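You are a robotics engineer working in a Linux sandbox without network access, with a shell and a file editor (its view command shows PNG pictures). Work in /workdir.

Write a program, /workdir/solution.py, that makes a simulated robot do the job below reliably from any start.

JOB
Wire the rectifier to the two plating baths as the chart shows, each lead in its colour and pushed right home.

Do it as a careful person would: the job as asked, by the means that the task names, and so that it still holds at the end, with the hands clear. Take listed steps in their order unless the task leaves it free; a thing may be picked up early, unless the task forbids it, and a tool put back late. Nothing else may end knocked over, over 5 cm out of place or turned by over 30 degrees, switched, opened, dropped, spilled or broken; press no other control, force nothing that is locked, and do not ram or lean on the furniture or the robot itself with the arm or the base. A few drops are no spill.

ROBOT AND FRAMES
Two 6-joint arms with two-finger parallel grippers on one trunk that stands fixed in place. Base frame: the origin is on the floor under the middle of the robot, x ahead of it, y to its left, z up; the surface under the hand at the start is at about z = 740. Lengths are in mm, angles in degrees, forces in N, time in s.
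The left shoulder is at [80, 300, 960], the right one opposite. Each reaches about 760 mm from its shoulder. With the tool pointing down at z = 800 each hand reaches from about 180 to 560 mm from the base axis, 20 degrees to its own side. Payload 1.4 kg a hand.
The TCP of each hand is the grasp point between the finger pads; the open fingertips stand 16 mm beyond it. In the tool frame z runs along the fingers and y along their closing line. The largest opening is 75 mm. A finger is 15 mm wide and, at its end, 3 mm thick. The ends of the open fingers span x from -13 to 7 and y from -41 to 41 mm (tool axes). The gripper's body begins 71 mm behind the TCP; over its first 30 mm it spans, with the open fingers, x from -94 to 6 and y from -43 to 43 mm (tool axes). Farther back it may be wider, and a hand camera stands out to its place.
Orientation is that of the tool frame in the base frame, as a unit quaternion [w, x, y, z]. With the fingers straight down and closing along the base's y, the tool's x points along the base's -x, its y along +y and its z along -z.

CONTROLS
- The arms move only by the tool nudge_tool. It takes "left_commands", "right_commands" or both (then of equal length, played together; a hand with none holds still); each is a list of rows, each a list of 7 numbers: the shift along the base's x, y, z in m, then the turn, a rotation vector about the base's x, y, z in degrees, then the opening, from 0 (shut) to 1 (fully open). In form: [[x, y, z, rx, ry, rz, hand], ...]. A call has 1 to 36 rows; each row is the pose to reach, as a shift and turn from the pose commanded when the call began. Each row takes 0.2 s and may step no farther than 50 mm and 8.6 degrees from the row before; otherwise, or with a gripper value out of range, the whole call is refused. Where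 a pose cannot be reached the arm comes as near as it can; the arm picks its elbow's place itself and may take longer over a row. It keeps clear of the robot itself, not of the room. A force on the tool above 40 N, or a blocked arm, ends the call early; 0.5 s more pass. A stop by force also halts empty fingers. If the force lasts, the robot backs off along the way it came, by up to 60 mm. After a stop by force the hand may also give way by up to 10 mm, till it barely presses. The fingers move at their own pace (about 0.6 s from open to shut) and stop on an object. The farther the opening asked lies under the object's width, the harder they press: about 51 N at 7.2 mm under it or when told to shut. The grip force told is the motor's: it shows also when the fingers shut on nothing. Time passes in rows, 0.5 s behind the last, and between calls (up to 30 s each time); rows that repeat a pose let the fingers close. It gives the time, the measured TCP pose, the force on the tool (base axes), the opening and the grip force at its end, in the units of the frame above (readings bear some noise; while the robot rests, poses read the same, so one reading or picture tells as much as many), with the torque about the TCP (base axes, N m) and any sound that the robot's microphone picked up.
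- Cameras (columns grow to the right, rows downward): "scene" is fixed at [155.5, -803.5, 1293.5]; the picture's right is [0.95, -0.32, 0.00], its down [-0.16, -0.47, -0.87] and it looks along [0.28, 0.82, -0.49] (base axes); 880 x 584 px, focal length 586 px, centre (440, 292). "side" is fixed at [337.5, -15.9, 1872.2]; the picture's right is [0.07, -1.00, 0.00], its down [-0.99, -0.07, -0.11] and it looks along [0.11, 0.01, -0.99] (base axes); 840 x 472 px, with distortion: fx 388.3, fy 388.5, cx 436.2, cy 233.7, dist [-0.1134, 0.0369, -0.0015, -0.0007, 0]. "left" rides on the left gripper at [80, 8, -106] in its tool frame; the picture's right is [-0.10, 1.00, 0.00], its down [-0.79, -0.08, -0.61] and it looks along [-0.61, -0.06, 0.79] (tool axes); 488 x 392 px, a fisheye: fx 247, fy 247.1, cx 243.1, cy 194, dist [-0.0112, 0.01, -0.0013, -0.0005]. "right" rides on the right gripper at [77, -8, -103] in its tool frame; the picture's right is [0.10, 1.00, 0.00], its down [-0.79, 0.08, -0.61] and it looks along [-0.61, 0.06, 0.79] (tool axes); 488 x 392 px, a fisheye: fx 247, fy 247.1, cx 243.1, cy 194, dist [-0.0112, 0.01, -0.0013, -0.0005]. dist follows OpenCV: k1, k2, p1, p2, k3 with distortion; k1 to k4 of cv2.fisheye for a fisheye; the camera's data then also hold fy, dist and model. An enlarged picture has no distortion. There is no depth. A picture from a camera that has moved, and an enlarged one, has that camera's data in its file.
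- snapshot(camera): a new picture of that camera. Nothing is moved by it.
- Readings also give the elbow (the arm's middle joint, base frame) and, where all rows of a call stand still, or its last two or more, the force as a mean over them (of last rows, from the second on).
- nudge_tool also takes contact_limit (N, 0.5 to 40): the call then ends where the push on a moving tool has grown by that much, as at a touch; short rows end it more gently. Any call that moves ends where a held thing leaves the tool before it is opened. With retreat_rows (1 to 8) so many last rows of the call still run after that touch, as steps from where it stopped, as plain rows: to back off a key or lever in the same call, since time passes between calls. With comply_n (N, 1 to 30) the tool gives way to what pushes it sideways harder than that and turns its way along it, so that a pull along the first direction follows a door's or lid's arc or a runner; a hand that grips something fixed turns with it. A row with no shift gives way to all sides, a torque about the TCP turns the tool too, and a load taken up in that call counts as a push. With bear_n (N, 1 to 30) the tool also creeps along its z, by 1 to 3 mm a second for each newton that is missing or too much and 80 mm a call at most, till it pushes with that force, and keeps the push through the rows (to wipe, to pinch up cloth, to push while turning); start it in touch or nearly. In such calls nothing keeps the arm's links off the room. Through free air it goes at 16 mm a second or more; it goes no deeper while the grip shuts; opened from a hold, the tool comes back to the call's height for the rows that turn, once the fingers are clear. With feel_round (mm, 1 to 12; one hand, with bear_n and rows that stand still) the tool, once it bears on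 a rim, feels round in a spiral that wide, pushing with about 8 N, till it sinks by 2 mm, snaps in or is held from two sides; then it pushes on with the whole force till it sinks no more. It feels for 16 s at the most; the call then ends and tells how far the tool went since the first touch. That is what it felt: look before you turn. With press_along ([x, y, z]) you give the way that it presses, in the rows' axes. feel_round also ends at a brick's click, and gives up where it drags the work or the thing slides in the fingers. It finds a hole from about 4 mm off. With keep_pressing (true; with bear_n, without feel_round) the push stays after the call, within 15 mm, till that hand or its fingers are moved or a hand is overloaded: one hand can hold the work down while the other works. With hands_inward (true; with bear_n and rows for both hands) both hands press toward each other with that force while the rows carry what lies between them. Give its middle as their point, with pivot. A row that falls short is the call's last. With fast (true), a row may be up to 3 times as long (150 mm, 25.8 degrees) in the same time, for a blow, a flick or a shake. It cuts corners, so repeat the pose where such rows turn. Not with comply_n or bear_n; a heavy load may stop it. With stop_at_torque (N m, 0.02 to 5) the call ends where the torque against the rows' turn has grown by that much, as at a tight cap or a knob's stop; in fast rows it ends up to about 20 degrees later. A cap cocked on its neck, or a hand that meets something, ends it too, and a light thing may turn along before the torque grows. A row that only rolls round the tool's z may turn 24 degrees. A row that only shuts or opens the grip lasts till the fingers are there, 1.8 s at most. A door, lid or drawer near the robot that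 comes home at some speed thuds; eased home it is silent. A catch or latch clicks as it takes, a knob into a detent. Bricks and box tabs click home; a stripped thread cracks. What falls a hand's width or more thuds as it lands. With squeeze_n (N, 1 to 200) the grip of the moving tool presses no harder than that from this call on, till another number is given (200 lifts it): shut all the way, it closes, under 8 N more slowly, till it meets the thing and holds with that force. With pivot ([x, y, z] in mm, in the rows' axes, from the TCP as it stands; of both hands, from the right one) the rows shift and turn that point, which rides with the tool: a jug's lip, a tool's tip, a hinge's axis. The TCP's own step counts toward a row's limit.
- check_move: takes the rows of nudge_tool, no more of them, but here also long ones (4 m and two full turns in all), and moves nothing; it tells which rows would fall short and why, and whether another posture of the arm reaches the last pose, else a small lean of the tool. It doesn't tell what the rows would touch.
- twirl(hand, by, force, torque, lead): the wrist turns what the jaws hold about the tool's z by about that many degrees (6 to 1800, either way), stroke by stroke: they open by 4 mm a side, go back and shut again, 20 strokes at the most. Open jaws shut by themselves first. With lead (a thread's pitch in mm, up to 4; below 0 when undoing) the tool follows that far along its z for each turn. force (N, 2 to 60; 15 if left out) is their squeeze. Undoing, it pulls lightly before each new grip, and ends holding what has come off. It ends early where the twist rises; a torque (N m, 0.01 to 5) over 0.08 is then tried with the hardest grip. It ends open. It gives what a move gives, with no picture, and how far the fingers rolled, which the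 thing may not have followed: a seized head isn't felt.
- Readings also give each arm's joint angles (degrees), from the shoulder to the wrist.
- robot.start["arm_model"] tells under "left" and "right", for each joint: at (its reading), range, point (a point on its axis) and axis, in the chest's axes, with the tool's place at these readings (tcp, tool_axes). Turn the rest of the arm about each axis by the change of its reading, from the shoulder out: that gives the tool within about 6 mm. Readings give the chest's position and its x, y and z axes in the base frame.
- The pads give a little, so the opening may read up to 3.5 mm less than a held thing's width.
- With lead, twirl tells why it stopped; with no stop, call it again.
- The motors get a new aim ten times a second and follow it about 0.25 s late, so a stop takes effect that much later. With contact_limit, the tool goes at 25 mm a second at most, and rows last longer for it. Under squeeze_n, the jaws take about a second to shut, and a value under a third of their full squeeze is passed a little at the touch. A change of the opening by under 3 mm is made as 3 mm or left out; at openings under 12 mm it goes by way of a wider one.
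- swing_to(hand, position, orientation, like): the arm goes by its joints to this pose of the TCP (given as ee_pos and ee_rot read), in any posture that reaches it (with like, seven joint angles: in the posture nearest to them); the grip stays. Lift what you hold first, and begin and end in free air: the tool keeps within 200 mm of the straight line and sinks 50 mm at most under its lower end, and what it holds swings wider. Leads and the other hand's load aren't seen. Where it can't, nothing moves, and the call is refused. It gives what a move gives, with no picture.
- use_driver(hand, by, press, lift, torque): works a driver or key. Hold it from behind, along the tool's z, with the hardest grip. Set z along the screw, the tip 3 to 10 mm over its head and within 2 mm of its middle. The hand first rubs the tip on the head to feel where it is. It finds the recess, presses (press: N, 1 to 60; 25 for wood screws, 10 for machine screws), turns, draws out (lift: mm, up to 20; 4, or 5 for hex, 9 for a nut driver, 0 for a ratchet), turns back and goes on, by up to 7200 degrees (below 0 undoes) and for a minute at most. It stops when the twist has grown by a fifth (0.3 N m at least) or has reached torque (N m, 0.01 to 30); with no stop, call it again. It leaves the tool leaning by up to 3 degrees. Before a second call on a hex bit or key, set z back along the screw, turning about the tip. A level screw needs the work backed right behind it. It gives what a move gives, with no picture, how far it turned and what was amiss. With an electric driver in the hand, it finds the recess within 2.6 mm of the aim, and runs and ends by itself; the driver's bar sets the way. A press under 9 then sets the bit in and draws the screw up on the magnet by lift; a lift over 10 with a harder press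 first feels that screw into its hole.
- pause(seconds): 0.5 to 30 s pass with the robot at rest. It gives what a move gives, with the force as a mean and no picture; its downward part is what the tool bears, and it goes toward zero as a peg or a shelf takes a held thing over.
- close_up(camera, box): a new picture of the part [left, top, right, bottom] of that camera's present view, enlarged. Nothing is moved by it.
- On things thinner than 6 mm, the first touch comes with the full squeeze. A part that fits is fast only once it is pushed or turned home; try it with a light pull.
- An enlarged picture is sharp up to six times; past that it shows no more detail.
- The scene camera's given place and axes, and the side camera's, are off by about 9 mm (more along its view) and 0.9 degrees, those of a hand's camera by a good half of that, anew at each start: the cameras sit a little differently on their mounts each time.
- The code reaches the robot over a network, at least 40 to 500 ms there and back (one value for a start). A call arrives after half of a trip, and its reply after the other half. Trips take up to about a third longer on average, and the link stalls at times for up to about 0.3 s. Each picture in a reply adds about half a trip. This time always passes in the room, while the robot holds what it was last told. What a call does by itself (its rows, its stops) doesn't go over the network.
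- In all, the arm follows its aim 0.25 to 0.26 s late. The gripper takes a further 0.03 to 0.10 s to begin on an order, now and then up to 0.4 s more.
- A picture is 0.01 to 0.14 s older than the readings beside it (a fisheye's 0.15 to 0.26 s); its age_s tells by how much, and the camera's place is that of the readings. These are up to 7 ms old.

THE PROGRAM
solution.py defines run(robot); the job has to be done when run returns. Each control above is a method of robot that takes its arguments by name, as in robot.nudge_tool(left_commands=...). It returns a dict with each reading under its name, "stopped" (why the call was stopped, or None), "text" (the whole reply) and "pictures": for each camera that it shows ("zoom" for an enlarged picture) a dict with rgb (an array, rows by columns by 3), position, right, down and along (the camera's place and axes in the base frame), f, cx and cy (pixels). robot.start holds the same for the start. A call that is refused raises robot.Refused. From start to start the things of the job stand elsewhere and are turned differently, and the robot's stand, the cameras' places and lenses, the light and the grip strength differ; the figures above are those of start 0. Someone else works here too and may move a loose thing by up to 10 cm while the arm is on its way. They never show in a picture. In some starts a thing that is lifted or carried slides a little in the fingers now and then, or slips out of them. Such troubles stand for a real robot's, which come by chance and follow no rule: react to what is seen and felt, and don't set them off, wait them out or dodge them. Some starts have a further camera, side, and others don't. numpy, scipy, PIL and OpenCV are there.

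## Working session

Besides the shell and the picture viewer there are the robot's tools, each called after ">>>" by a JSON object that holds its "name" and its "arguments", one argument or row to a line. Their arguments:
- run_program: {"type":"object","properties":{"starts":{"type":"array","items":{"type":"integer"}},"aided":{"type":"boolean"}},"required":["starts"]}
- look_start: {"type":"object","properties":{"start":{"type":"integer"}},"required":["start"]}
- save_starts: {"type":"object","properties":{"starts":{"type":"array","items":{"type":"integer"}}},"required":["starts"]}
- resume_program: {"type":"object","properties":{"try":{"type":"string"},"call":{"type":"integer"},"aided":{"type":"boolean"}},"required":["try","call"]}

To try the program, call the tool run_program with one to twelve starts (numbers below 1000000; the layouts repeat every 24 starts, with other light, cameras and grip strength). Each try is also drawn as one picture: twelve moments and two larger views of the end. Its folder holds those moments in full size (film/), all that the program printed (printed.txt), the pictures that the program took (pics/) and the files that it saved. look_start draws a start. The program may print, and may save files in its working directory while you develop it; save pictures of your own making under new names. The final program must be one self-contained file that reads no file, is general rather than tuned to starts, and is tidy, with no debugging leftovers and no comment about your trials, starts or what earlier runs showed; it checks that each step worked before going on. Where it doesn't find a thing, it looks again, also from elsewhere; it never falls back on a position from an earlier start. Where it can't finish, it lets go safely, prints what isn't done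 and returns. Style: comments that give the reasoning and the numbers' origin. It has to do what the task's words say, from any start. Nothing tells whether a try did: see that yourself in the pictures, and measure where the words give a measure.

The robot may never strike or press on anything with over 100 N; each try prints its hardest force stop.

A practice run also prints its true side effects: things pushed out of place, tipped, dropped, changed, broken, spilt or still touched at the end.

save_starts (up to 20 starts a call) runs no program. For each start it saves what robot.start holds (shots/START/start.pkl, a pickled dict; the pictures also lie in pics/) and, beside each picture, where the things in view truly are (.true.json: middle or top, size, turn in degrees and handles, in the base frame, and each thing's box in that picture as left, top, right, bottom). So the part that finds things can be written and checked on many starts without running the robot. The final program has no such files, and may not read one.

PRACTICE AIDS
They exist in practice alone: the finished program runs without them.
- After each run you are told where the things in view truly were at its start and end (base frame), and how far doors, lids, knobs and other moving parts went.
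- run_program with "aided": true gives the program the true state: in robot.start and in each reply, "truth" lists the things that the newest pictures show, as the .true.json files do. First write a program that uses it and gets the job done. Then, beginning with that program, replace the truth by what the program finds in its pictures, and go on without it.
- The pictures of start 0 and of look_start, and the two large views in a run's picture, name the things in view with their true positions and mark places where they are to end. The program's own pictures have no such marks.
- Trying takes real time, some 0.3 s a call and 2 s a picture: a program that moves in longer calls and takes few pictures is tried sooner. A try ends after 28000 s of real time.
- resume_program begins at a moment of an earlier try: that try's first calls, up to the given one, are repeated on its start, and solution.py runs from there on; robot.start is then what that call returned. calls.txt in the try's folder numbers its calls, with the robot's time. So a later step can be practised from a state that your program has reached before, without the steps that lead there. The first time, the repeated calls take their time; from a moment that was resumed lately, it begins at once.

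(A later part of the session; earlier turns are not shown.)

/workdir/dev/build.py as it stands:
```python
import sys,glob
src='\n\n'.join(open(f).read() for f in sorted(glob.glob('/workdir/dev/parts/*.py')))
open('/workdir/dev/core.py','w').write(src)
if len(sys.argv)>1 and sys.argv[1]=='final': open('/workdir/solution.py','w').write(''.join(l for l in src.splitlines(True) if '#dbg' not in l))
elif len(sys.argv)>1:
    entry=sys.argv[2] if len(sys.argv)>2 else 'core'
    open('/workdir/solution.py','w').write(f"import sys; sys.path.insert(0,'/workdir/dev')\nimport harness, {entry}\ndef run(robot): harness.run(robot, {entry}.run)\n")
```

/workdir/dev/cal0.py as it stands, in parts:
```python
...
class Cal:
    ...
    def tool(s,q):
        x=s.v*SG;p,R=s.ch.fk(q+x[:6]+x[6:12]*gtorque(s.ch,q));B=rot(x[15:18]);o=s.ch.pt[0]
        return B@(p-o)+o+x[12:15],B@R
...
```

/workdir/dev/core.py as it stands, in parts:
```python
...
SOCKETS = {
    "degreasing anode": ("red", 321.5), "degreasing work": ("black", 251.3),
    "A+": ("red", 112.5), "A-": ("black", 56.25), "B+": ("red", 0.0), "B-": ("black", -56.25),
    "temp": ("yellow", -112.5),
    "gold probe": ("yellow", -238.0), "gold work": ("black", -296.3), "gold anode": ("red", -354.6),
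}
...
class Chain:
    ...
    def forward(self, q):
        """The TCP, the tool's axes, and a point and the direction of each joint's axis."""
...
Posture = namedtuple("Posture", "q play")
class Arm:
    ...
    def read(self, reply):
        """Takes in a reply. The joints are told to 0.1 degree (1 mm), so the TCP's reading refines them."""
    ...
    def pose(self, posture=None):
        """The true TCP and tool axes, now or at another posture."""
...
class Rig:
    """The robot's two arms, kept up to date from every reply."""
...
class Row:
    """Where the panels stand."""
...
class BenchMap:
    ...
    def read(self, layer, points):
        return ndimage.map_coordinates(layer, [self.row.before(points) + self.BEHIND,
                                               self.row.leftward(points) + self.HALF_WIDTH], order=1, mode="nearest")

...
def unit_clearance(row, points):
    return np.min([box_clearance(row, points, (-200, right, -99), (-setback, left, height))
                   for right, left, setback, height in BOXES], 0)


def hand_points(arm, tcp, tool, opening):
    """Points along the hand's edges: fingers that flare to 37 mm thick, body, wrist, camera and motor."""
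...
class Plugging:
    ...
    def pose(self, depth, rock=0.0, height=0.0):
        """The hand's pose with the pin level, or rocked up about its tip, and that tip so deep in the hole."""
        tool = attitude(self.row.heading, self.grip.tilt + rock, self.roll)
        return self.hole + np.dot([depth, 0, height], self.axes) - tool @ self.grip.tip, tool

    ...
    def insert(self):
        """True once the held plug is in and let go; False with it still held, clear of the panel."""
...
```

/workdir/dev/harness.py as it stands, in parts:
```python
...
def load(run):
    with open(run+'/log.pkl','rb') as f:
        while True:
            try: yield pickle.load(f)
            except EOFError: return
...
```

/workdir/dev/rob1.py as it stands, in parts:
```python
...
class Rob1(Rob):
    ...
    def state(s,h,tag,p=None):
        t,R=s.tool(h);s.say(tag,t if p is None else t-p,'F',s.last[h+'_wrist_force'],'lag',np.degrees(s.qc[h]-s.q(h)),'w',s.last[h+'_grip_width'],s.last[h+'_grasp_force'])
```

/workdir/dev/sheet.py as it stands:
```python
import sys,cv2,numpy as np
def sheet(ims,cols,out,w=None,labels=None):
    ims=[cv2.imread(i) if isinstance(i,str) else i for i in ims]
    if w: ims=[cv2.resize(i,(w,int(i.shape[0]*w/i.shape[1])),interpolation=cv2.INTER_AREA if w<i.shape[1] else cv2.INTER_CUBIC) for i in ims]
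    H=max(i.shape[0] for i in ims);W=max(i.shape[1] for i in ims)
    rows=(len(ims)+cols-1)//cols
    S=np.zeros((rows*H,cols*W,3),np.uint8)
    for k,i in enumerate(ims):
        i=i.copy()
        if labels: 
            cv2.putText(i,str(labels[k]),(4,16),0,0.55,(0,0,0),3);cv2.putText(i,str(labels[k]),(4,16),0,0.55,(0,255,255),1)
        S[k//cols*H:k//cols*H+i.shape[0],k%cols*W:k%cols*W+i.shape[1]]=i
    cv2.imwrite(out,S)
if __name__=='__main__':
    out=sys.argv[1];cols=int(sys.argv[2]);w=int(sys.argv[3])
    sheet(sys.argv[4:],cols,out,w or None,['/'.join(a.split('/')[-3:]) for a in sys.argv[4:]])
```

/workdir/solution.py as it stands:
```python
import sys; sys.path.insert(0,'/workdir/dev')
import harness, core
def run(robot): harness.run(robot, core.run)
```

```bash
cd /workdir && grep -v ' \(push\|sway\|touch\|lined\|down\|shut\|hover\|in \|held\|pairs\|out\) ' runs/028_start14/out.txt | awk '/ plan /{if(p)next;p=1} !/ plan /{p=0} 1' | head -50 | cut -c1-250; cd runs/028_start14/d; python3 /workdir/dev/sheet.py /workdir/v/a.png 2 900 0065_map.jpg 0104_map.jpg 0141_map.jpg 0185_map.jpg 0223_map.jpg 0271_map.jpg 0293_map.jpg 0514_map.jpg
```

```text
  65    loose r(205,-397,h-96,0.88) r(168,99,h87,0.87) r(92,348,h98,0.84) r(22,-142,h-79,0.83) b(201,296,h92,0.92) b(255,-286,h-125,0.92) b(236,-200,h-102,0.91) b(106,187,h78,0.90) y(32,196,h100,0.80) y(64,-279,h-76,0.78)
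  65    plan plug [383. 187.] B- right (42.0, 0, 0) 5.5
  90    > heard: snap
  97 The black plug is home in B-.
 104    loose r(206,-395,h-94,0.88) r(168,99,h87,0.87) r(92,348,h98,0.84) r(22,-139,h-80,0.83) b(237,-199,h-102,0.93) b(202,296,h90,0.92) y(32,196,h100,0.81) y(63,-281,h-76,0.80)
 104    plan plug [322.  99.] B+ right (42.0, 0, 0) 8.1
 127    > heard: snap
 134 The red plug is home in B+.
 141    loose r(209,-402,h-93,0.89) r(92,349,h98,0.84) r(22,-138,h-80,0.82) b(201,297,h92,0.91) b(236,-198,h-102,0.89) y(33,197,h100,0.81) y(65,-277,h-76,0.77)
 141    plan plug [ 257. -198.] A- left (42.0, 0, 0) 10.7
 171    > heard: snap
 178 The black plug is home in A-.
 185    loose r(208,-403,h-93,0.89) r(93,347,h98,0.84) r(22,-144,h-79,0.83) b(217,348,h115,0.92) b(-11,37,h174,0.66) y(33,195,h100,0.80) y(64,-279,h-76,0.78)
 185    plan plug [ 429. -279.] gold probe right (42.0, 0, 0) 17.7
 209    > heard: snap
 216 The yellow plug is home in gold probe.
 223    loose r(209,-401,h-93,0.88) r(92,348,h98,0.84) r(22,-142,h-79,0.83) b(216,349,h115,0.92) y(32,181,h72,0.82)
 223    plan plug [457. 181.] temp right (42.0, 0, -8) 18.6
 256    > heard: snap
 264 The yellow plug is home in temp.
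 271    loose r(208,-400,h-95,0.89) r(92,348,h98,0.84) r(21,-138,h-79,0.83) b(218,217,h88,0.93)
 271    plan shift [ 471. -138.] A+ right (10, 0, 30) 7.1
 293    loose r(209,-400,h-95,0.88) r(90,341,h98,0.84) r(109,-147,h-83,0.84) b(218,217,h88,0.93)
 293    plan plug [ 384. -147.] A+ left (42.0, 0, 0) 5.6
 322    > heard: snap
 329 The red plug is home in A+.
 336    loose r(208,-400,h-95,0.87) r(66,215,h100,0.85) b(218,218,h83,0.94) b(145,-23,h10,0.59)
 336    plan plug [346. -23.] gold work right (42.0, 0, 0) 20.9
 345 Starting this step over: the right hand has no proper hold (opening 3.2 mm).
 355    loose r(208,-398,h-95,0.89) r(66,216,h100,0.85) b(220,217,h80,0.93) b(139,-44,h10,0.59)
 355    plan shift [422. 216.] degreasing anode left (10, 0, 0) 21.2
 376    loose r(208,-399,h-96,0.89) r(101,241,h90,0.88) b(220,216,h80,0.93) b(140,-43,h12,0.58)
 376    plan plug [387. 241.] degreasing anode left (42.0, -7, 0) 19.4
 386    lag 9.5
 387    lag 12.6
 391    lag 7.4
 392    lag 7.8
 422    > heard: snap
 429 The red plug is home in degreasing anode.
 436    loose r(199,-355,h-92,0.89) b(221,218,h76,0.94)
 436    plan plug [ 296. -355.] gold anode right (42.0, 0, 0) 23.1
 462    > heard: snap
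 469 The red plug is home in gold anode.
 476    loose b(221,217,h76,0.93)
 476    plan plug [267. 217.] degreasing work left (42.0, -7, 8) 24.4
 500    > heard: snap
 507 The black plug is home in degreasing work.
 514    loose
 514 Starting this step over: no loose plug is in sight and in reach.
 523    loose
```

View /workdir/v/a.png

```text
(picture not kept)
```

```bash
cd /workdir && cat dev/harness.py; python3 - <<'E'
import sys;sys.path.insert(0,'dev')
import harness,numpy as np
for i,(c,k,r) in enumerate(harness.load('/workdir/runs/028_start18')):
    if 321<=i<=330 and 'left_ee_pos' in r: print(i,c,r['left_ee_pos'],r['left_joint angles'],r['left_elbow'],r['left_wrist_force'],r['right_ee_pos'],r['right_elbow'])
    if i==327: print(r['text'][:600])
E
```

```text
"""logs every call to log.pkl (a stream of pickles) and all prints to out.txt"""
import pickle,sys,traceback,time,shutil,numpy as np
np.set_printoptions(precision=2,suppress=True,linewidth=200)
class Logged:
    def __init__(s,r):
        s._r=r;s.start=r.start;s.Refused=r.Refused;s.n=0;s.f=open('log.pkl','wb');pickle.dump(('start',{},dict(r.start)),s.f);s.truth=None
    def __getattr__(s,name):
        def f(**k):
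            s.n+=1
            try: r=getattr(s._r,name)(**k)
            except s._r.Refused as e:
                pickle.dump((name,k,str(e)),s.f);print('REFUSED',name,e);raise
            pickle.dump((name,k,dict(r)),s.f);s.f.flush();s.truth=r.get('truth') or s.truth
            if name not in('snapshot','close_up','check_move'):
                x=[l for l in r['text'].split('\n') if not l.startswith(('left_','right_','left joints','right joints','chest','t:','stops so far'))]
                if x: print('   >',*x)
            return r
        return f
class Out:
    def __init__(s,f,L): s.f=f;s.L=L;s.nl=True
    def write(s,t):
        if s.nl and t: s.f.write(f'{s.L.n:4d} ')
        s.f.write(t);s.nl=t.endswith('\n');s.f.flush()
    def flush(s): pass
def run(robot,fn):
    L=Logged(robot);so=sys.stdout;sys.stdout=Out(open('out.txt','w'),L);t=time.time();shutil.copy('/workdir/dev/core.py','core_used.txt')
    try:
        import probes;probes.install(L)
        fn(L)
    except Exception: print(traceback.format_exc());print('CRASH',file=so)
    print('wall',round(time.time()-t),'cpu',round(time.process_time()));sys.stdout=so;L.f.close()
def load(run):
    with open(run+'/log.pkl','rb') as f:
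        while True:
            try: yield pickle.load(f)
            except EOFError: return
class Replay:
    class Refused(Exception): pass
    def __init__(s,run): s.it=load(run);s.start=next(s.it)[2];s.n=0;s.truth=None
    def __getattr__(s,name):
        def f(**k):
            n,kk,r=next(s.it);s.n+=1;assert n==name,(s.n,n,name)
            if isinstance(r,str): raise s.Refused(r)
            s.truth=r.get('truth') or s.truth
            return r
        return f
321 nudge_tool [338.6, 206.7, 1024.9] [17.4, 10.5, 0.0, 82.1, 82.6, 92.4, 17.1] [125.1, 280.0, 1219.9] [0.4, -1.0, -0.7] [258.7, -427.4, 1016.5] [51.2, -295.1, 1222.0]
322 nudge_tool [467.3, 193.4, 811.4] [24.8, 52.1, 0.0, 71.9, 72.1, 129.8, 107.9] [267.0, 204.1, 1122.0] [-8.3, 5.9, 0.7] [258.5, -427.4, 1016.4] [51.2, -295.1, 1222.0]
323 pause [467.6, 192.9, 811.5] [24.9, 52.1, 0.0, 71.8, 72.1, 129.8, 107.8] [267.0, 204.1, 1122.0] [-4.3, 3.1, 1.2] [258.5, -427.4, 1016.4] [51.2, -295.1, 1222.0]
325 nudge_tool [464.5, 196.7, 776.7] [24.4, 58.1, 0.0, 69.6, 72.9, 128.7, 114.3] [282.1, 199.0, 1099.8] [-1.6, -0.1, 1.0] [258.4, -427.4, 1016.3] [51.2, -295.1, 1222.0]
326 nudge_tool [462.7, 194.8, 773.9] [24.7, 58.3, 0.0, 69.9, 72.6, 128.6, 114.5] [282.0, 198.0, 1099.0] [2.7, -0.8, 1.8] [258.3, -427.4, 1016.3] [51.2, -295.1, 1222.0]
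327 nudge_tool [461.4, 195.4, 758.0] [24.6, 59.9, 0.0, 70.8, 70.3, 128.6, 114.5] [286.0, 196.0, 1092.1] [-0.9, 0.1, 0.1] [258.3, -427.4, 1016.3] [51.2, -295.1, 1222.0]
t: 523.4
left_ee_pos: [461.4, 195.4, 758.0]
left_ee_rot: [0.244, -0.613, 0.699, 0.274]
left_wrist_force: [-0.9, 0.1, 0.1]
left_wrist_torque: [0.01, 0.0, -0.02]
left_grip_width: 22.4
left_grasp_force: 0.1
left_joint angles: [24.6, 59.9, 0.0, 70.8, 70.3, 128.6, 114.5]
left_elbow: [286.0, 196.0, 1092.1]
right_ee_pos: [258.3, -427.4, 1016.3]
right_ee_rot: [0.077, 0.026, 0.997, -0.011]
right_wrist_force: [0.9, 0.0, -0.8]
right_wrist_torque: [0.01, 0.0, 0.0]
right_grip_width: 74.5
right_grasp_force: 0.1
right_joint angles: [-30.1, -6.5, 0.0, 101.6, 76.6, 86.8, -26.9]
right_elbow: [51.2, -295.1, 1222
328 nudge_tool [461.4, 195.4, 757.9] [24.6, 59.9, 0.0, 70.8, 70.3, 128.6, 114.5] [286.0, 196.0, 1092.1] [-0.4, 0.1, -0.1] [258.4, -427.4, 1016.3] [51.2, -295.1, 1222.0]
329 nudge_tool [463.3, 197.0, 813.6] [24.4, 54.4, 0.0, 67.7, 78.7, 128.6, 114.4] [274.0, 202.9, 1114.1] [-4.6, 2.8, -0.7] [258.3, -427.4, 1016.3] [51.2, -295.1, 1222.0]
330 nudge_tool [463.5, 196.9, 814.0] [24.4, 54.4, 0.0, 67.7, 78.7, 128.6, 114.4] [274.0, 202.9, 1114.1] [-0.4, -0.6, -0.6] [258.4, -427.4, 1016.3] [51.2, -295.1, 1222.0]
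```

```bash
cd /workdir && cat > dev/fore.py <<'E'
import sys;sys.path.insert(0,'/workdir/dev')
import harness,core,pickle,numpy as np
np.set_printoptions(precision=1,suppress=True,linewidth=200)
run='/workdir/runs/028_start18'
class R:
    start=next(harness.load(run))[2]
rig=core.Rig(R)
with open(run+'/state.pkl','rb') as f:
    while True:
        m,arms,row,seated=pickle.load(f)
        if m in(325,326,327):
            for a,(e,c,o,p) in zip(rig.arms,arms): a.errors,a.command,a.opening,a.posture=e,c,o,core.Posture(*p)
            row=core.Row(*row);a=rig.arms[0];tcp,tool=a.pose();P=core.hand_points(a,tcp,tool,22);c=core.unit_clearance(row,P)
            print(m,row.numbers,tcp,'min',c.min(),c.argmin(),len(P));print(P[-8:],c[-8:]);print(a.chain.forward(a.posture.q)[2], tcp+tool@a.chain.wrist, a.chain.links,a.chain.wrist)
        if m>327:break
E
python3 dev/build.py; python3 dev/fore.py; cat dev/tr.py; cat dev/chk.py; grep -l "leant" runs/0[12]*/out.txt; grep -h "leant" runs/0[12]*/out.txt | cut -c1-150
```

```text
325 [552.8 -51.2  -0.1] [473.9 188.6 777.9] min 9.814139948071812 150 152
[[495.1  60.1 882.3]
 [512.   52.2 945.6]
 [523.1 119.9 882.3]
 [540.  112.  945.6]
 [525.5  45.9 872.4]
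 [542.4  38.  935.7]
 [553.5 105.7 872.4]
 [570.4  97.8 935.7]] [58.2 80.8 38.9 72.6 27.5 60.7  9.8 59.8]
[[  60.   300.2  919.1]
 [  78.2  291.9  960. ]
 [ 282.4  199.4 1099.5]
 [ 492.4  104.3  997.3]
 [ 502.4   99.7  914.1]
 [ 468.9  139.2  902.2]] [465.4 110.5 930.9] (264.01253758107777, 252.17333324521053, 73.99107347281172) [ -44.    -0.1 -166.3]
326 [552.8 -51.2  -0.1] [472.6 188.8 775. ] min 10.141405822219765 150 152
[[494.3  60.4 879.3]
 [511.3  52.4 942.5]
 [522.2 120.2 879.3]
 [539.3 112.2 942.5]
 [524.6  46.2 869.3]
 [541.7  38.2 932.5]
 [552.6 106.  869.3]
 [569.7  98.  932.5]] [58.9 78.5 39.4 69.9 28.4 57.6 10.1 56.6]
[[  60.   300.2  919.1]
 [  78.2  291.8  960. ]
 [ 282.3  198.  1098.7]
 [ 490.9  102.2  994.4]
 [ 500.6   97.7  911.2]
 [ 467.3  137.2  899.4]] [464.7 110.7 928. ] (264.01253758107777, 252.17333324521053, 73.99107347281172) [ -44.    -0.1 -166.3]
327 [552.8 -51.2  -0.1] [471.3 189.4 759.1] min 10.83956841277884 150 152
[[493.2  61.  863.2]
 [510.4  53.  926.5]
 [521.2 120.8 863.2]
 [538.4 112.7 926.5]
 [523.5  46.8 853.2]
 [540.7  38.7 916.4]
 [551.5 106.6 853.2]
 [568.7  98.5 916.4]] [59.8 66.  40.5 55.2 29.5 42.2 10.8 40.5]
[[  60.   300.2  919.1]
 [  78.2  291.8  960. ]
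 [ 285.7  196.5 1092.4]
 [ 490.1  102.7  978.4]
 [ 499.7   98.3  895.1]
 [ 466.3  137.9  883.5]] [463.7 111.2 912.1] (264.01253758107777, 252.17333324521053, 73.99107347281172) [ -44.    -0.1 -166.3]
"""when the truth of plugs at socket height changes"""
import sys;sys.path.insert(0,'/workdir/dev')
from harness import *
last=None
for n,(name,k,r) in enumerate(load('/workdir/runs/'+sys.argv[1])):
    if isinstance(r,dict) and r.get('truth') and int(sys.argv[2])<=n<=int(sys.argv[3]):
        P=sorted([tuple(t['centre']) for t in r['truth'] if 'plug' in t['name'] and t['centre'][2]>770],key=lambda p:p[1])
        if P!=last: print(n,name,P);last=P
"""summary of runs: rounds, troubles, forces"""
import sys,re,glob
for d in sorted(sum((glob.glob(f'/workdir/runs/{a}*') for a in sys.argv[1:]),[]),key=lambda d:(d.split('_')[0],int(d.split('start')[1]))):
    t=open(d+'/out.txt').read();L=t.split('\n')
    F=[re.search(r'push (\d+)',L[i+1]).group(1) for i,l in enumerate(L) if 'heard: snap' in l and re.search(r'push (\d+)',L[i+1])]
    print(d.split('/')[-1],'home',t.count('is home in'),'laid',t.count('lay down'),'lined',t.count('lined'),'sways',len(re.findall(r'sway [1-9]',t)),'F',' '.join(F),'|',L[-2])
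    for l in L:
        if re.search('Starting|Stopped|Not done|Error|REFUSED|NOTE|short of|no plug',l) or('>' in l and 'heard: snap' not in l): print('    ',l[:130])
runs/019_start6/out.txt
runs/028_start18/out.txt
 216    > the left forearm leant on something, up to 14 N
 217    > the left forearm leant on something, up to 9 N
 218    > the left forearm leant on something, up to 5 N
 219    > the left forearm leant on something, up to 19 N
 220    > the left forearm leant on something, up to 12 N
 221    > the left forearm leant on something, up to 8 N
 222    > the left forearm leant on something, up to 8 N
 327    > the left forearm leant on something, up to 10 N stopped in row 4 (left hand): the arm was blocked; the commanded pose is now the measured on
```

View /workdir/start0/pics/000_scene.png

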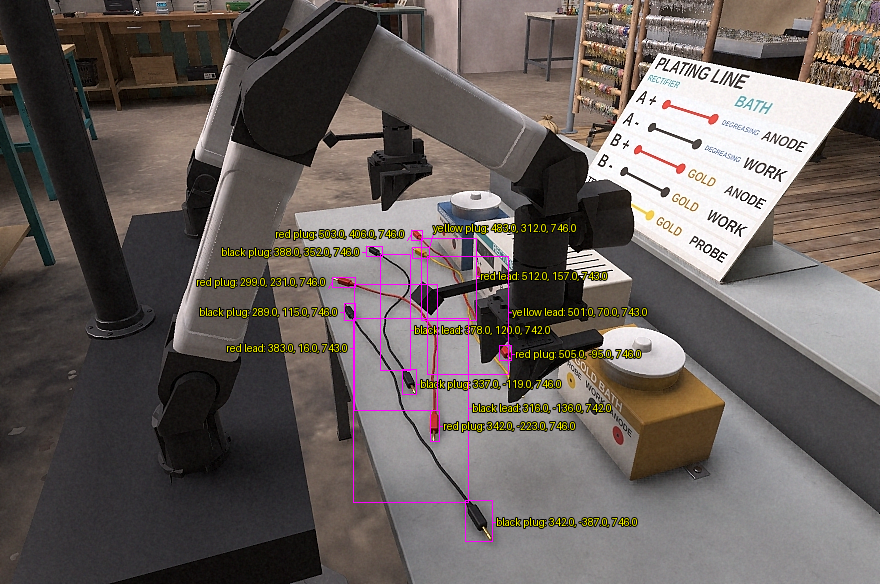

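```bash
cd /workdir && cat dev/sub.py dev/ev3.py && cat > dev/mates.py <<'E'
"""how the other end moves when the first end of a lead is plugged in"""
import sys,glob;sys.path.insert(0,'/workdir/dev')
import harness,core,pickle,numpy as np,re
np.set_printoptions(precision=0,suppress=True,linewidth=200)
out=[]
for run in sorted(glob.glob('/workdir/runs/02[478]_*')):
    T=open(run+'/out.txt').read().split('\n');rounds=[]
    for l in T:
        if ' loose' in l and 'no loose' not in l: rounds.append(dict(loose=[(c,float(b),float(y),float(h)) for c,b,y,h in re.findall(r'(\w)\((-?\d+),(-?\d+),h(-?\d+)',l)],n=int(l.split()[0])))
        elif ' plan ' in l and 'plan' not in rounds[-1]: rounds[-1]['plan']=l
        elif 'is home in' in l and 'home' not in rounds[-1]: rounds[-1]['home']=l.split('home in ')[1][:-1]
    with open(run+'/state.pkl','rb') as f: row=pickle.load(f)[2]
    seated=set()
    for a,b in zip(rounds,rounds[1:]):
        if 'home' not in a: continue
        line=[l for l in core.CHART if a['home'] in l][0];first=not(set(line[1:])&seated);seated.add(a['home'])
        if not first: continue
        x,y=map(float,re.search(r'\[(.*)\]',a['plan']).group(1).split());p=np.array([row[0]-x,y]);c=line[0][0]
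        C=[q for q in a['loose'] if q[0]==c and 440<np.hypot(*(q[1:3]-p))<510]
        if len(C)!=1: continue
        m=C[0];lane=np.array([100,row[1]+core.SOCKETS[a['home']][1]]);push=np.hypot(*(m[1:3]-p))-np.hypot(*(m[1:3]-lane))
        N=[q for q in b['loose'] if q[0]==c and not any(o is not m and o[0]==c and np.hypot(o[1]-q[1],o[2]-q[2])<6 for o in a['loose'])]
        n=min(N,key=lambda q:np.hypot(q[1]-m[1],q[2]-m[2])) if N else None
        out.append((push,run.split('/')[-1],a['home'],p[0],m,n))
for push,r,h,p,m,n in sorted(out):
    print(f'{r:12s}{h[:9]:10s} from b{p:4.0f} push {push:4.0f} mate b{m[1]:4.0f} h{m[3]:5.0f} ->', n and f'db {n[1]-m[1]:4.0f} dy {(n[2]-m[2])*np.sign(m[3]):4.0f} h{n[3]:5.0f}')
E
python3 dev/mates.py
```

```text
def sub(p,*pairs):
    import glob
    p=p if '/' in p else glob.glob(f'/workdir/dev/parts/{p}_*.py')[0];s=open(p).read()
    for a,b in pairs:
        assert a in s,(p,a);s=s.replace(a,b)
    open(p,'w').write(s)
import sys;sys.path.insert(0,'/workdir/dev')
from ev1 import *;import io,contextlib
from multiprocessing import Pool
def one(i):
    row,E,V,T=pickle.load(open(f'D/{i}/ov.pkl','rb'));rig=Rig(Replay(f'D/{i}'))
    for a,e in zip(rig.arms,E): a.errors=e
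    J=Job(rig,Row(*row));P=J.planner;P.bench=B=BenchMap(J.row,[v for v in V if v.fisheye is None]);o=f'{i}:'
    loose=[p for c,n in zip(COLOURS,(4,4,2)) for p in B.plugs(c,n)]
    with contextlib.redirect_stdout(io.StringIO()): TT=[t for c in COLOURS for t in P.tasks(c,loose)]
    t0=time.time()
    for t in TT:
        p=min(list(P.plans(t)) or list(P.tugs(t)),key=lambda p:p.cost,default=None)
        if not p or p.way!='plug' or hold_cost(p.hold)>2.5: o+=f' [{J.row.before(t.plug.middle):.0f},{t.plug.middle[1]:.0f},h{heading_of(t.plug.axis):.0f}>{t.socket[:6]} '+('NONE' if not p else f"{p.way.upper() if p.way!='plug' else ''}{p.hold.yaw},{p.hold.roll}")+']'
        if p:
            a=p.arm;b=rig.other(a);a.follow=lambda path,o=None,a=a:setattr(a,'posture',Posture(path[-1],0));b.posture=Posture(b.joints_for(*b.parking()),0);a.adrift=False
            a.posture=Posture(a.joints_for(J.row.place(200,250*a.side,290),attitude(0,10)),0);a.width=22;st='move'
            try:
                J.room.move(a,*holding_pose(p.handle,p.hold,HOVER),22);a.width=11;st='carry'
                if p.way=='plug': carry(J.room,a,*Plugging(J.room,a,t.socket).pose(-78,height=20))
                else:
                    h=Hold(p.hold.tilt,180*round(p.hold.yaw/180),0);carry(J.room,a,*holding_pose(P.bare_spot(p,h),h))
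            except Trouble as e: o+=f' <{st} {t.socket} {e}>'
    return o+f' {len(TT)} {time.time()-t0:.1f}s'
with Pool(2) as p: print('\n'.join(p.map(one,range(24))))
024_start5  degreasin  from b  33 push  -77 mate b  83 h  -96 -> db   19 dy -145 h  -83
027_start0  gold prob  from b  55 push  -68 mate b  56 h  108 -> db    9 dy -108 h   84
028_start24 gold prob  from b  54 push  -67 mate b  56 h  107 -> db   16 dy -101 h   84
024_start4  gold anod  from b 108 push  -20 mate b 145 h   96 -> db    4 dy  -99 h   82
024_start17 gold anod  from b 165 push  -10 mate b 195 h  104 -> db   -3 dy  -91 h   88
027_start2  B+         from b 142 push   33 mate b 113 h  -87 -> db    1 dy  -29 h  -85
028_start14 gold prob  from b  62 push   41 mate b  33 h  100 -> db   -1 dy  -14 h   72
024_start17 degreasin  from b  91 push   46 mate b  92 h  -90 -> db    3 dy  -21 h  -79
024_start5  gold prob  from b 117 push   51 mate b 129 h   90 -> db   -3 dy  -20 h   86
028_start34 B-         from b 240 push   67 mate b 206 h  -86 -> db    2 dy  -11 h  -95
024_start17 gold work  from b 241 push   69 mate b 266 h   90 -> db   -4 dy  -10 h  103
024_start5  B+         from b  53 push   70 mate b  30 h  -89 -> db   -2 dy   -8 h  -83
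027_start3  B+         from b  54 push   71 mate b  18 h  -86 -> db   -1 dy   -2 h  -80
028_start14 B+         from b 169 push   82 mate b 206 h  -94 -> db    3 dy    7 h  -93
024_start4  gold prob  from b  44 push   96 mate b  27 h   87 -> db    0 dy  -20 h   82
024_start16 B+         from b 180 push   98 mate b 154 h -134 -> db    2 dy    6 h -133
028_start7  B+         from b 182 push  112 mate b 219 h  -95 -> db    2 dy   26 h  -87
028_start20 B+         from b  44 push  119 mate b 156 h -103 -> db    2 dy   16 h  -92
027_start13 B+         from b 149 push  119 mate b 127 h  -86 -> db   -1 dy   10 h  -86
027_start3  B-         from b 238 push  120 mate b 241 h  -90 -> db    2 dy   -5 h  -71
027_start12 B-         from b 253 push  124 mate b 126 h  -74 -> db   -4 dy   15 h  -55
027_start13 B-         from b 251 push  130 mate b 265 h  -90 -> db    6 dy   -7 h  -70
024_start4  B-         from b 242 push  135 mate b 259 h  -92 -> db    8 dy   34 h  -87
028_start15 B-         from b 229 push  137 mate b 250 h  -93 -> db    3 dy    2 h  -63
028_start18 B-         from b 218 push  137 mate b 250 h  -95 -> db    6 dy   41 h  -87
024_start4  degreasin  from b 203 push  139 mate b 187 h  -86 -> db   -3 dy   35 h  -68
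028_start18 B+         from b  53 push  144 mate b 153 h  -92 -> db    1 dy   -1 h  -92
027_start0  B-         from b 252 push  153 mate b 199 h  -85 -> db    2 dy    2 h  -60
028_start24 B-         from b 250 push  154 mate b 199 h  -83 -> db    0 dy    6 h  -57
028_start20 B-         from b 221 push  156 mate b 244 h  -93 -> db    4 dy   30 h  -73
028_start21 B+         from b 190 push  157 mate b 132 h  -85 -> db    2 dy    8 h  -77
024_start5  gold work  from b 161 push  157 mate b 144 h   76 -> db   -3 dy   16 h   72
024_start17 gold prob  from b  58 push  161 mate b  27 h   87 -> db   -1 dy    9 h   93
027_start22 B-         from b 255 push  163 mate b 245 h  -89 -> db    3 dy   27 h  -68
028_start15 B+         from b  25 push  166 mate b 116 h  -87 -> db    3 dy   12 h  -96
027_start12 A+         from b  85 push  169 mate b  -7 h   80 -> db   -4 dy   14 h   73
024_start16 gold prob  from b  72 push  169 mate b  38 h   86 -> db   -2 dy   10 h   97
028_start24 A-         from b 203 push  172 mate b 151 h  110 -> db   -1 dy    3 h  112
027_start0  A-         from b 205 push  172 mate b 151 h  112 -> db   -2 dy    6 h  113
028_start7  B-         from b 262 push  177 mate b 268 h  -90 -> db   15 dy   53 h  -79
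027_start3  A-         from b 215 push  189 mate b 114 h   93 -> db   -3 dy   22 h   97
028_start18 A-         from b 154 push  194 mate b 189 h   94 -> db    1 dy   48 h  110
028_start24 A+         from b  33 push  194 mate b  35 h   97 -> db    0 dy    2 h  103
027_start2  A-         from b 211 push  197 mate b 153 h   84 -> db   -6 dy   38 h   72
027_start12 A-         from b 207 push  200 mate b 187 h   88 -> db   -1 dy   62 h   87
027_start10 A-         from b 208 push  204 mate b 113 h   78 -> db    0 dy   -1 h   78
027_start22 B+         from b 178 push  204 mate b  81 h  -80 -> db  -17 dy   58 h  -61
028_start34 A-         from b 209 push  204 mate b 112 h   80 -> db    1 dy    0 h   78
027_start0  B+         from b 240 push  208 mate b 197 h -108 -> db   17 dy   -6 h -153
028_start24 B+         from b 237 push  209 mate b 197 h -110 -> db   16 dy   -6 h -151
028_start7  temp       from b  98 push  213 mate b 110 h  -90 -> db  -24 dy   84 h  -42
028_start14 B-         from b 108 push  214 mate b 255 h -125 -> None
028_start18 temp       from b 108 push  215 mate b  93 h  -87 -> db   -4 dy   24 h  -79
028_start34 A+         from b  12 push  218 mate b 194 h   92 -> db   50 dy   53 h  106
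027_start22 A-         from b 201 push  226 mate b 259 h   96 -> db   12 dy   80 h   98
027_start2  B-         from b 231 push  228 mate b 241 h  -92 -> db    3 dy   28 h  -55
027_start13 A-         from b  90 push  231 mate b 143 h   97 -> db    3 dy   25 h  117
028_start7  A-         from b  19 push  236 mate b 148 h  107 -> db   22 dy   18 h  138
028_start21 temp       from b 107 push  236 mate b  71 h  -86 -> db  -23 dy  106 h  -83
028_start20 A+         from b  85 push  239 mate b  84 h   92 -> db   -9 dy   21 h  112
028_start14 A-         from b 234 push  239 mate b 201 h   92 -> db   16 dy   51 h  115
027_start22 temp       from b  23 push  240 mate b 121 h -102 -> db    0 dy   -4 h  -94
027_start20 A+         from b  85 push  241 mate b  84 h   92 -> db   -3 dy   13 h  117
027_start10 A+         from b  14 push  242 mate b 185 h  106 -> db    1 dy   28 h   98
028_start15 A-         from b 233 push  242 mate b 220 h   90 -> db   22 dy  111 h  117
024_start5  A-         from b 234 push  243 mate b 225 h   94 -> db   26 dy   86 h  146
024_start17 A-         from b 215 push  246 mate b 221 h   92 -> db    4 dy   40 h   76
028_start21 A+         from b  39 push  247 mate b 140 h  103 -> db   19 dy   11 h  144
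024_start16 A-         from b 263 push  251 mate b 258 h   90 -> db    2 dy    5 h   46
027_start12 B+         from b  59 push  252 mate b  34 h  -97 -> db   16 dy   21 h  -98
027_start22 A+         from b  98 push  257 mate b   9 h   78 -> db   -2 dy   31 h   96
027_start12 temp       from b  24 push  259 mate b  98 h  -98 -> db    2 dy   29 h  -90
028_start21 A-         from b 229 push  260 mate b 198 h   80 -> db   -8 dy   71 h   57
027_start20 A-         from b 195 push  263 mate b 252 h   84 -> db    4 dy   56 h   67
028_start20 A-         from b 195 push  263 mate b 252 h   84 -> db    2 dy   50 h   61
028_start14 A+         from b 107 push  264 mate b  90 h   98 -> db  -24 dy -126 h  100
028_start15 temp       from b 116 push  270 mate b  79 h  -90 -> db  -40 dy   39 h  -20
024_start16 A+         from b  70 push  284 mate b 102 h   94 -> db   -9 dy   68 h  126
028_start34 B+         from b  19 push  291 mate b  88 h -104 -> db    6 dy   41 h -107
027_start3  A+         from b  91 push  299 mate b  49 h   86 -> db  -11 dy   38 h  117
028_start18 A+         from b 127 push  299 mate b  89 h   86 -> db  -11 dy  -53 h  100
028_start7  A+         from b 157 push  301 mate b  90 h   84 -> db  -15 dy   48 h   93
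027_start2  A+         from b  81 push  309 mate b  99 h   93 -> db   22 dy    9 h  136
028_start15 A+         from b  72 push  320 mate b  97 h   90 -> db    1 dy   40 h  133
028_start34 temp       from b 114 push  346 mate b  20 h  -80 -> db    5 dy  -62 h  -90
027_start13 temp       from b 175 push  354 mate b 127 h  -76 -> db   -9 dy   20 h  -10
027_start2  temp       from b 136 push  365 mate b 136 h  -90 -> db   -1 dy   -5 h  -73
027_start3  temp       from b 170 push  373 mate b 155 h  -89 -> db  -13 dy   50 h  -77
027_start13 A+         from b  92 push  392 mate b  84 h   90 -> db    0 dy   22 h  132
```

```bash
cd /workdir && python3 - <<'E'
import glob,re
import numpy as np
S=[]
for run in sorted(glob.glob('/workdir/runs/02[478]_*')):
    seated=set()
    for l in open(run+'/out.txt'):
        if ' loose' in l and 'no loose' not in l:
            s=[float(x) for x in re.findall(r',(0\.\d+)\)',l)];S+=s
            if (len(s)+len(seated)!=10 or min(s)<0.7) and 'start14' not in run: print(run[-12:],len(s),len(seated),l[:200].strip())
        elif 'home in' in l and 'Not' not in l: seated.add(l.split('home in ')[1])
print(len(S),np.percentile(S,[0,1,2,5,10,50]))
E
cat dev/x4.py
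```

```text
s/024_start5 8 2 149    loose r(32,245,h84,0.88) r(83,-248,h-96,0.85) b(225,279,h94,0.91) b(197,-217,h-87,0.91) b(163,-455,h-92,0.91) b(143,41,h88,0.89) y(129,208,h92,0.84) y(119,-287,h-86,0.69)
s/027_start0 1 8 581    loose r(178,-236,h-147,0.85)
/027_start22 6 3 202    loose r(64,-298,h-61,0.81) b(256,190,h92,0.93) b(245,-305,h-89,0.92) b(201,-168,h-82,0.91) b(259,325,h96,0.91) y(122,-314,h-89,0.79)
/028_start18 3 6 339    loose r(180,-439,h-96,0.88) r(79,203,h100,0.85) b(189,341,h110,0.87)
/028_start18 2 7 405    loose r(181,-443,h-103,0.90) b(189,340,h110,0.88)
/028_start18 1 8 443    loose b(189,341,h110,0.88)
s/028_start7 2 7 364    loose r(222,-437,h-87,0.91) b(233,350,h133,0.91)
1250 [0.58   0.7549 0.77   0.79   0.81   0.89  ]
from core import *
import probes,re
def run(L):
    rundir,n,name,F,yaws=eval(open('/tmp/exp.txt').read())
    job=probes.restore(L,rundir,n);T=[l for l in open(f'/workdir/runs/{rundir}/out.txt') if l.split() and l.split()[0].isdigit() and int(l.split()[0])<=n]
    h=[l for l in T if ' held ' in l][-1];m=re.search(r'held \[(.*?)\] (\S+)',h);arm=job.rig.arms['right' in T[-1]]
    P=Plugging(job.room,arm,name);P.grip=Grip(square_grip(TILT).tip+attitude(0,TILT).T@np.array(m.group(1).split(),float),float(m.group(2)))
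    def true():
        p=arm.pose()[0];return min((t['centre'] for t in L.truth if 'plug' in t['name']),key=lambda c:distance(c,p))[0]%50-11
    depth,*aside=P.tip();P.grip=P.grip._replace(tip=P.grip.tip-arm.pose()[1].T@(aside@P.axes[1:]))
    P.press([(d,0,[6,0,0]) for d in np.linspace(depth,14,4)]);d=P.tip()[0]-P.GIVE*6;rock=0
    for side,yaw in zip(itertools.cycle((1,-1)),yaws):
        rocks=np.linspace(rock,side*1.9-0.4,5)[1:]+1j*yaw;rock=rocks[-1].real
        P.press([(d+1,a+P.NOD*F,[F,0,0]) for a in rocks]);d=P.tip()[0]-P.GIVE*F
        print(side,yaw,true(),P.tip()-[P.GIVE*F,0,0],arm.torque)
        if true()>17: break
```

```bash
cd /workdir && grep -h " loose" runs/028_start18/out.txt | tail -7 | cut -c1-150; grep -h " loose" runs/028_start7/out.txt | tail -5 | cut -c1-150; grep -h " loose" runs/027_start22/out.txt | sed -n 3,6p | cut -c1-200; cd runs; python3 /workdir/dev/sheet.py /workdir/v/a.png 2 900 028_start18/d/0319_map.jpg 028_start18/d/0339_map.jpg 028_start18/d/0405_map.jpg 028_start7/d/0364_map.jpg 027_start22/d/0202_map.jpg 027_start0/d/0581_map.jpg
```

```text
 280    loose r(171,-436,h-93,0.89) r(78,202,h100,0.87) b(256,-475,h-87,0.90) b(189,341,h110,0.90) y(98,-394,h-82,0.82)
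 319    loose r(180,-438,h-96,0.89) r(78,203,h100,0.86) b(256,-475,h-89,0.91) b(190,341,h110,0.89)
 339    loose r(180,-439,h-96,0.88) r(79,203,h100,0.85) b(189,341,h110,0.87)
 362    loose r(180,-443,h-100,0.89) r(102,227,h90,0.87) b(257,-476,h-89,0.92) b(189,340,h110,0.89)
 405    loose r(181,-443,h-103,0.90) b(189,340,h110,0.88)
 443    loose b(189,341,h110,0.88)
 484    loose b(257,-477,h-89,0.91)
 282    loose r(221,-440,h-87,0.91) r(75,308,h93,0.85) b(172,289,h158,0.90) b(283,-427,h-79,0.83) y(86,-526,h-42,0.88)
 318    loose r(221,-440,h-87,0.91) b(233,349,h133,0.91) b(283,-427,h-79,0.83) y(86,-527,h-42,0.88)
 364    loose r(222,-437,h-87,0.91) b(233,350,h133,0.91)
 402    loose b(232,350,h133,0.92) b(283,-428,h-79,0.82)
 447    loose b(232,350,h133,0.91)
 158    loose r(179,245,h103,0.89) r(81,-240,h-80,0.83) r(7,413,h96,0.77) b(245,-306,h-89,0.93) b(260,324,h96,0.93) b(256,189,h92,0.92) b(201,-169,h-83,0.91) y(121,-314,h-92,0.80)
 202    loose r(64,-298,h-61,0.81) b(256,190,h92,0.93) b(245,-305,h-89,0.92) b(201,-168,h-82,0.91) b(259,325,h96,0.91) y(122,-314,h-89,0.79)
 254    loose r(63,-299,h-61,0.81) r(-4,442,h61,0.79) b(256,190,h92,0.92) b(245,-306,h-89,0.91) b(271,405,h98,0.89) y(121,-315,h-89,0.80)
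 296    loose r(63,-298,h-63,0.81) r(-4,443,h63,0.79) b(248,-333,h-68,0.93) b(272,406,h98,0.89) y(121,-314,h-92,0.79)
```

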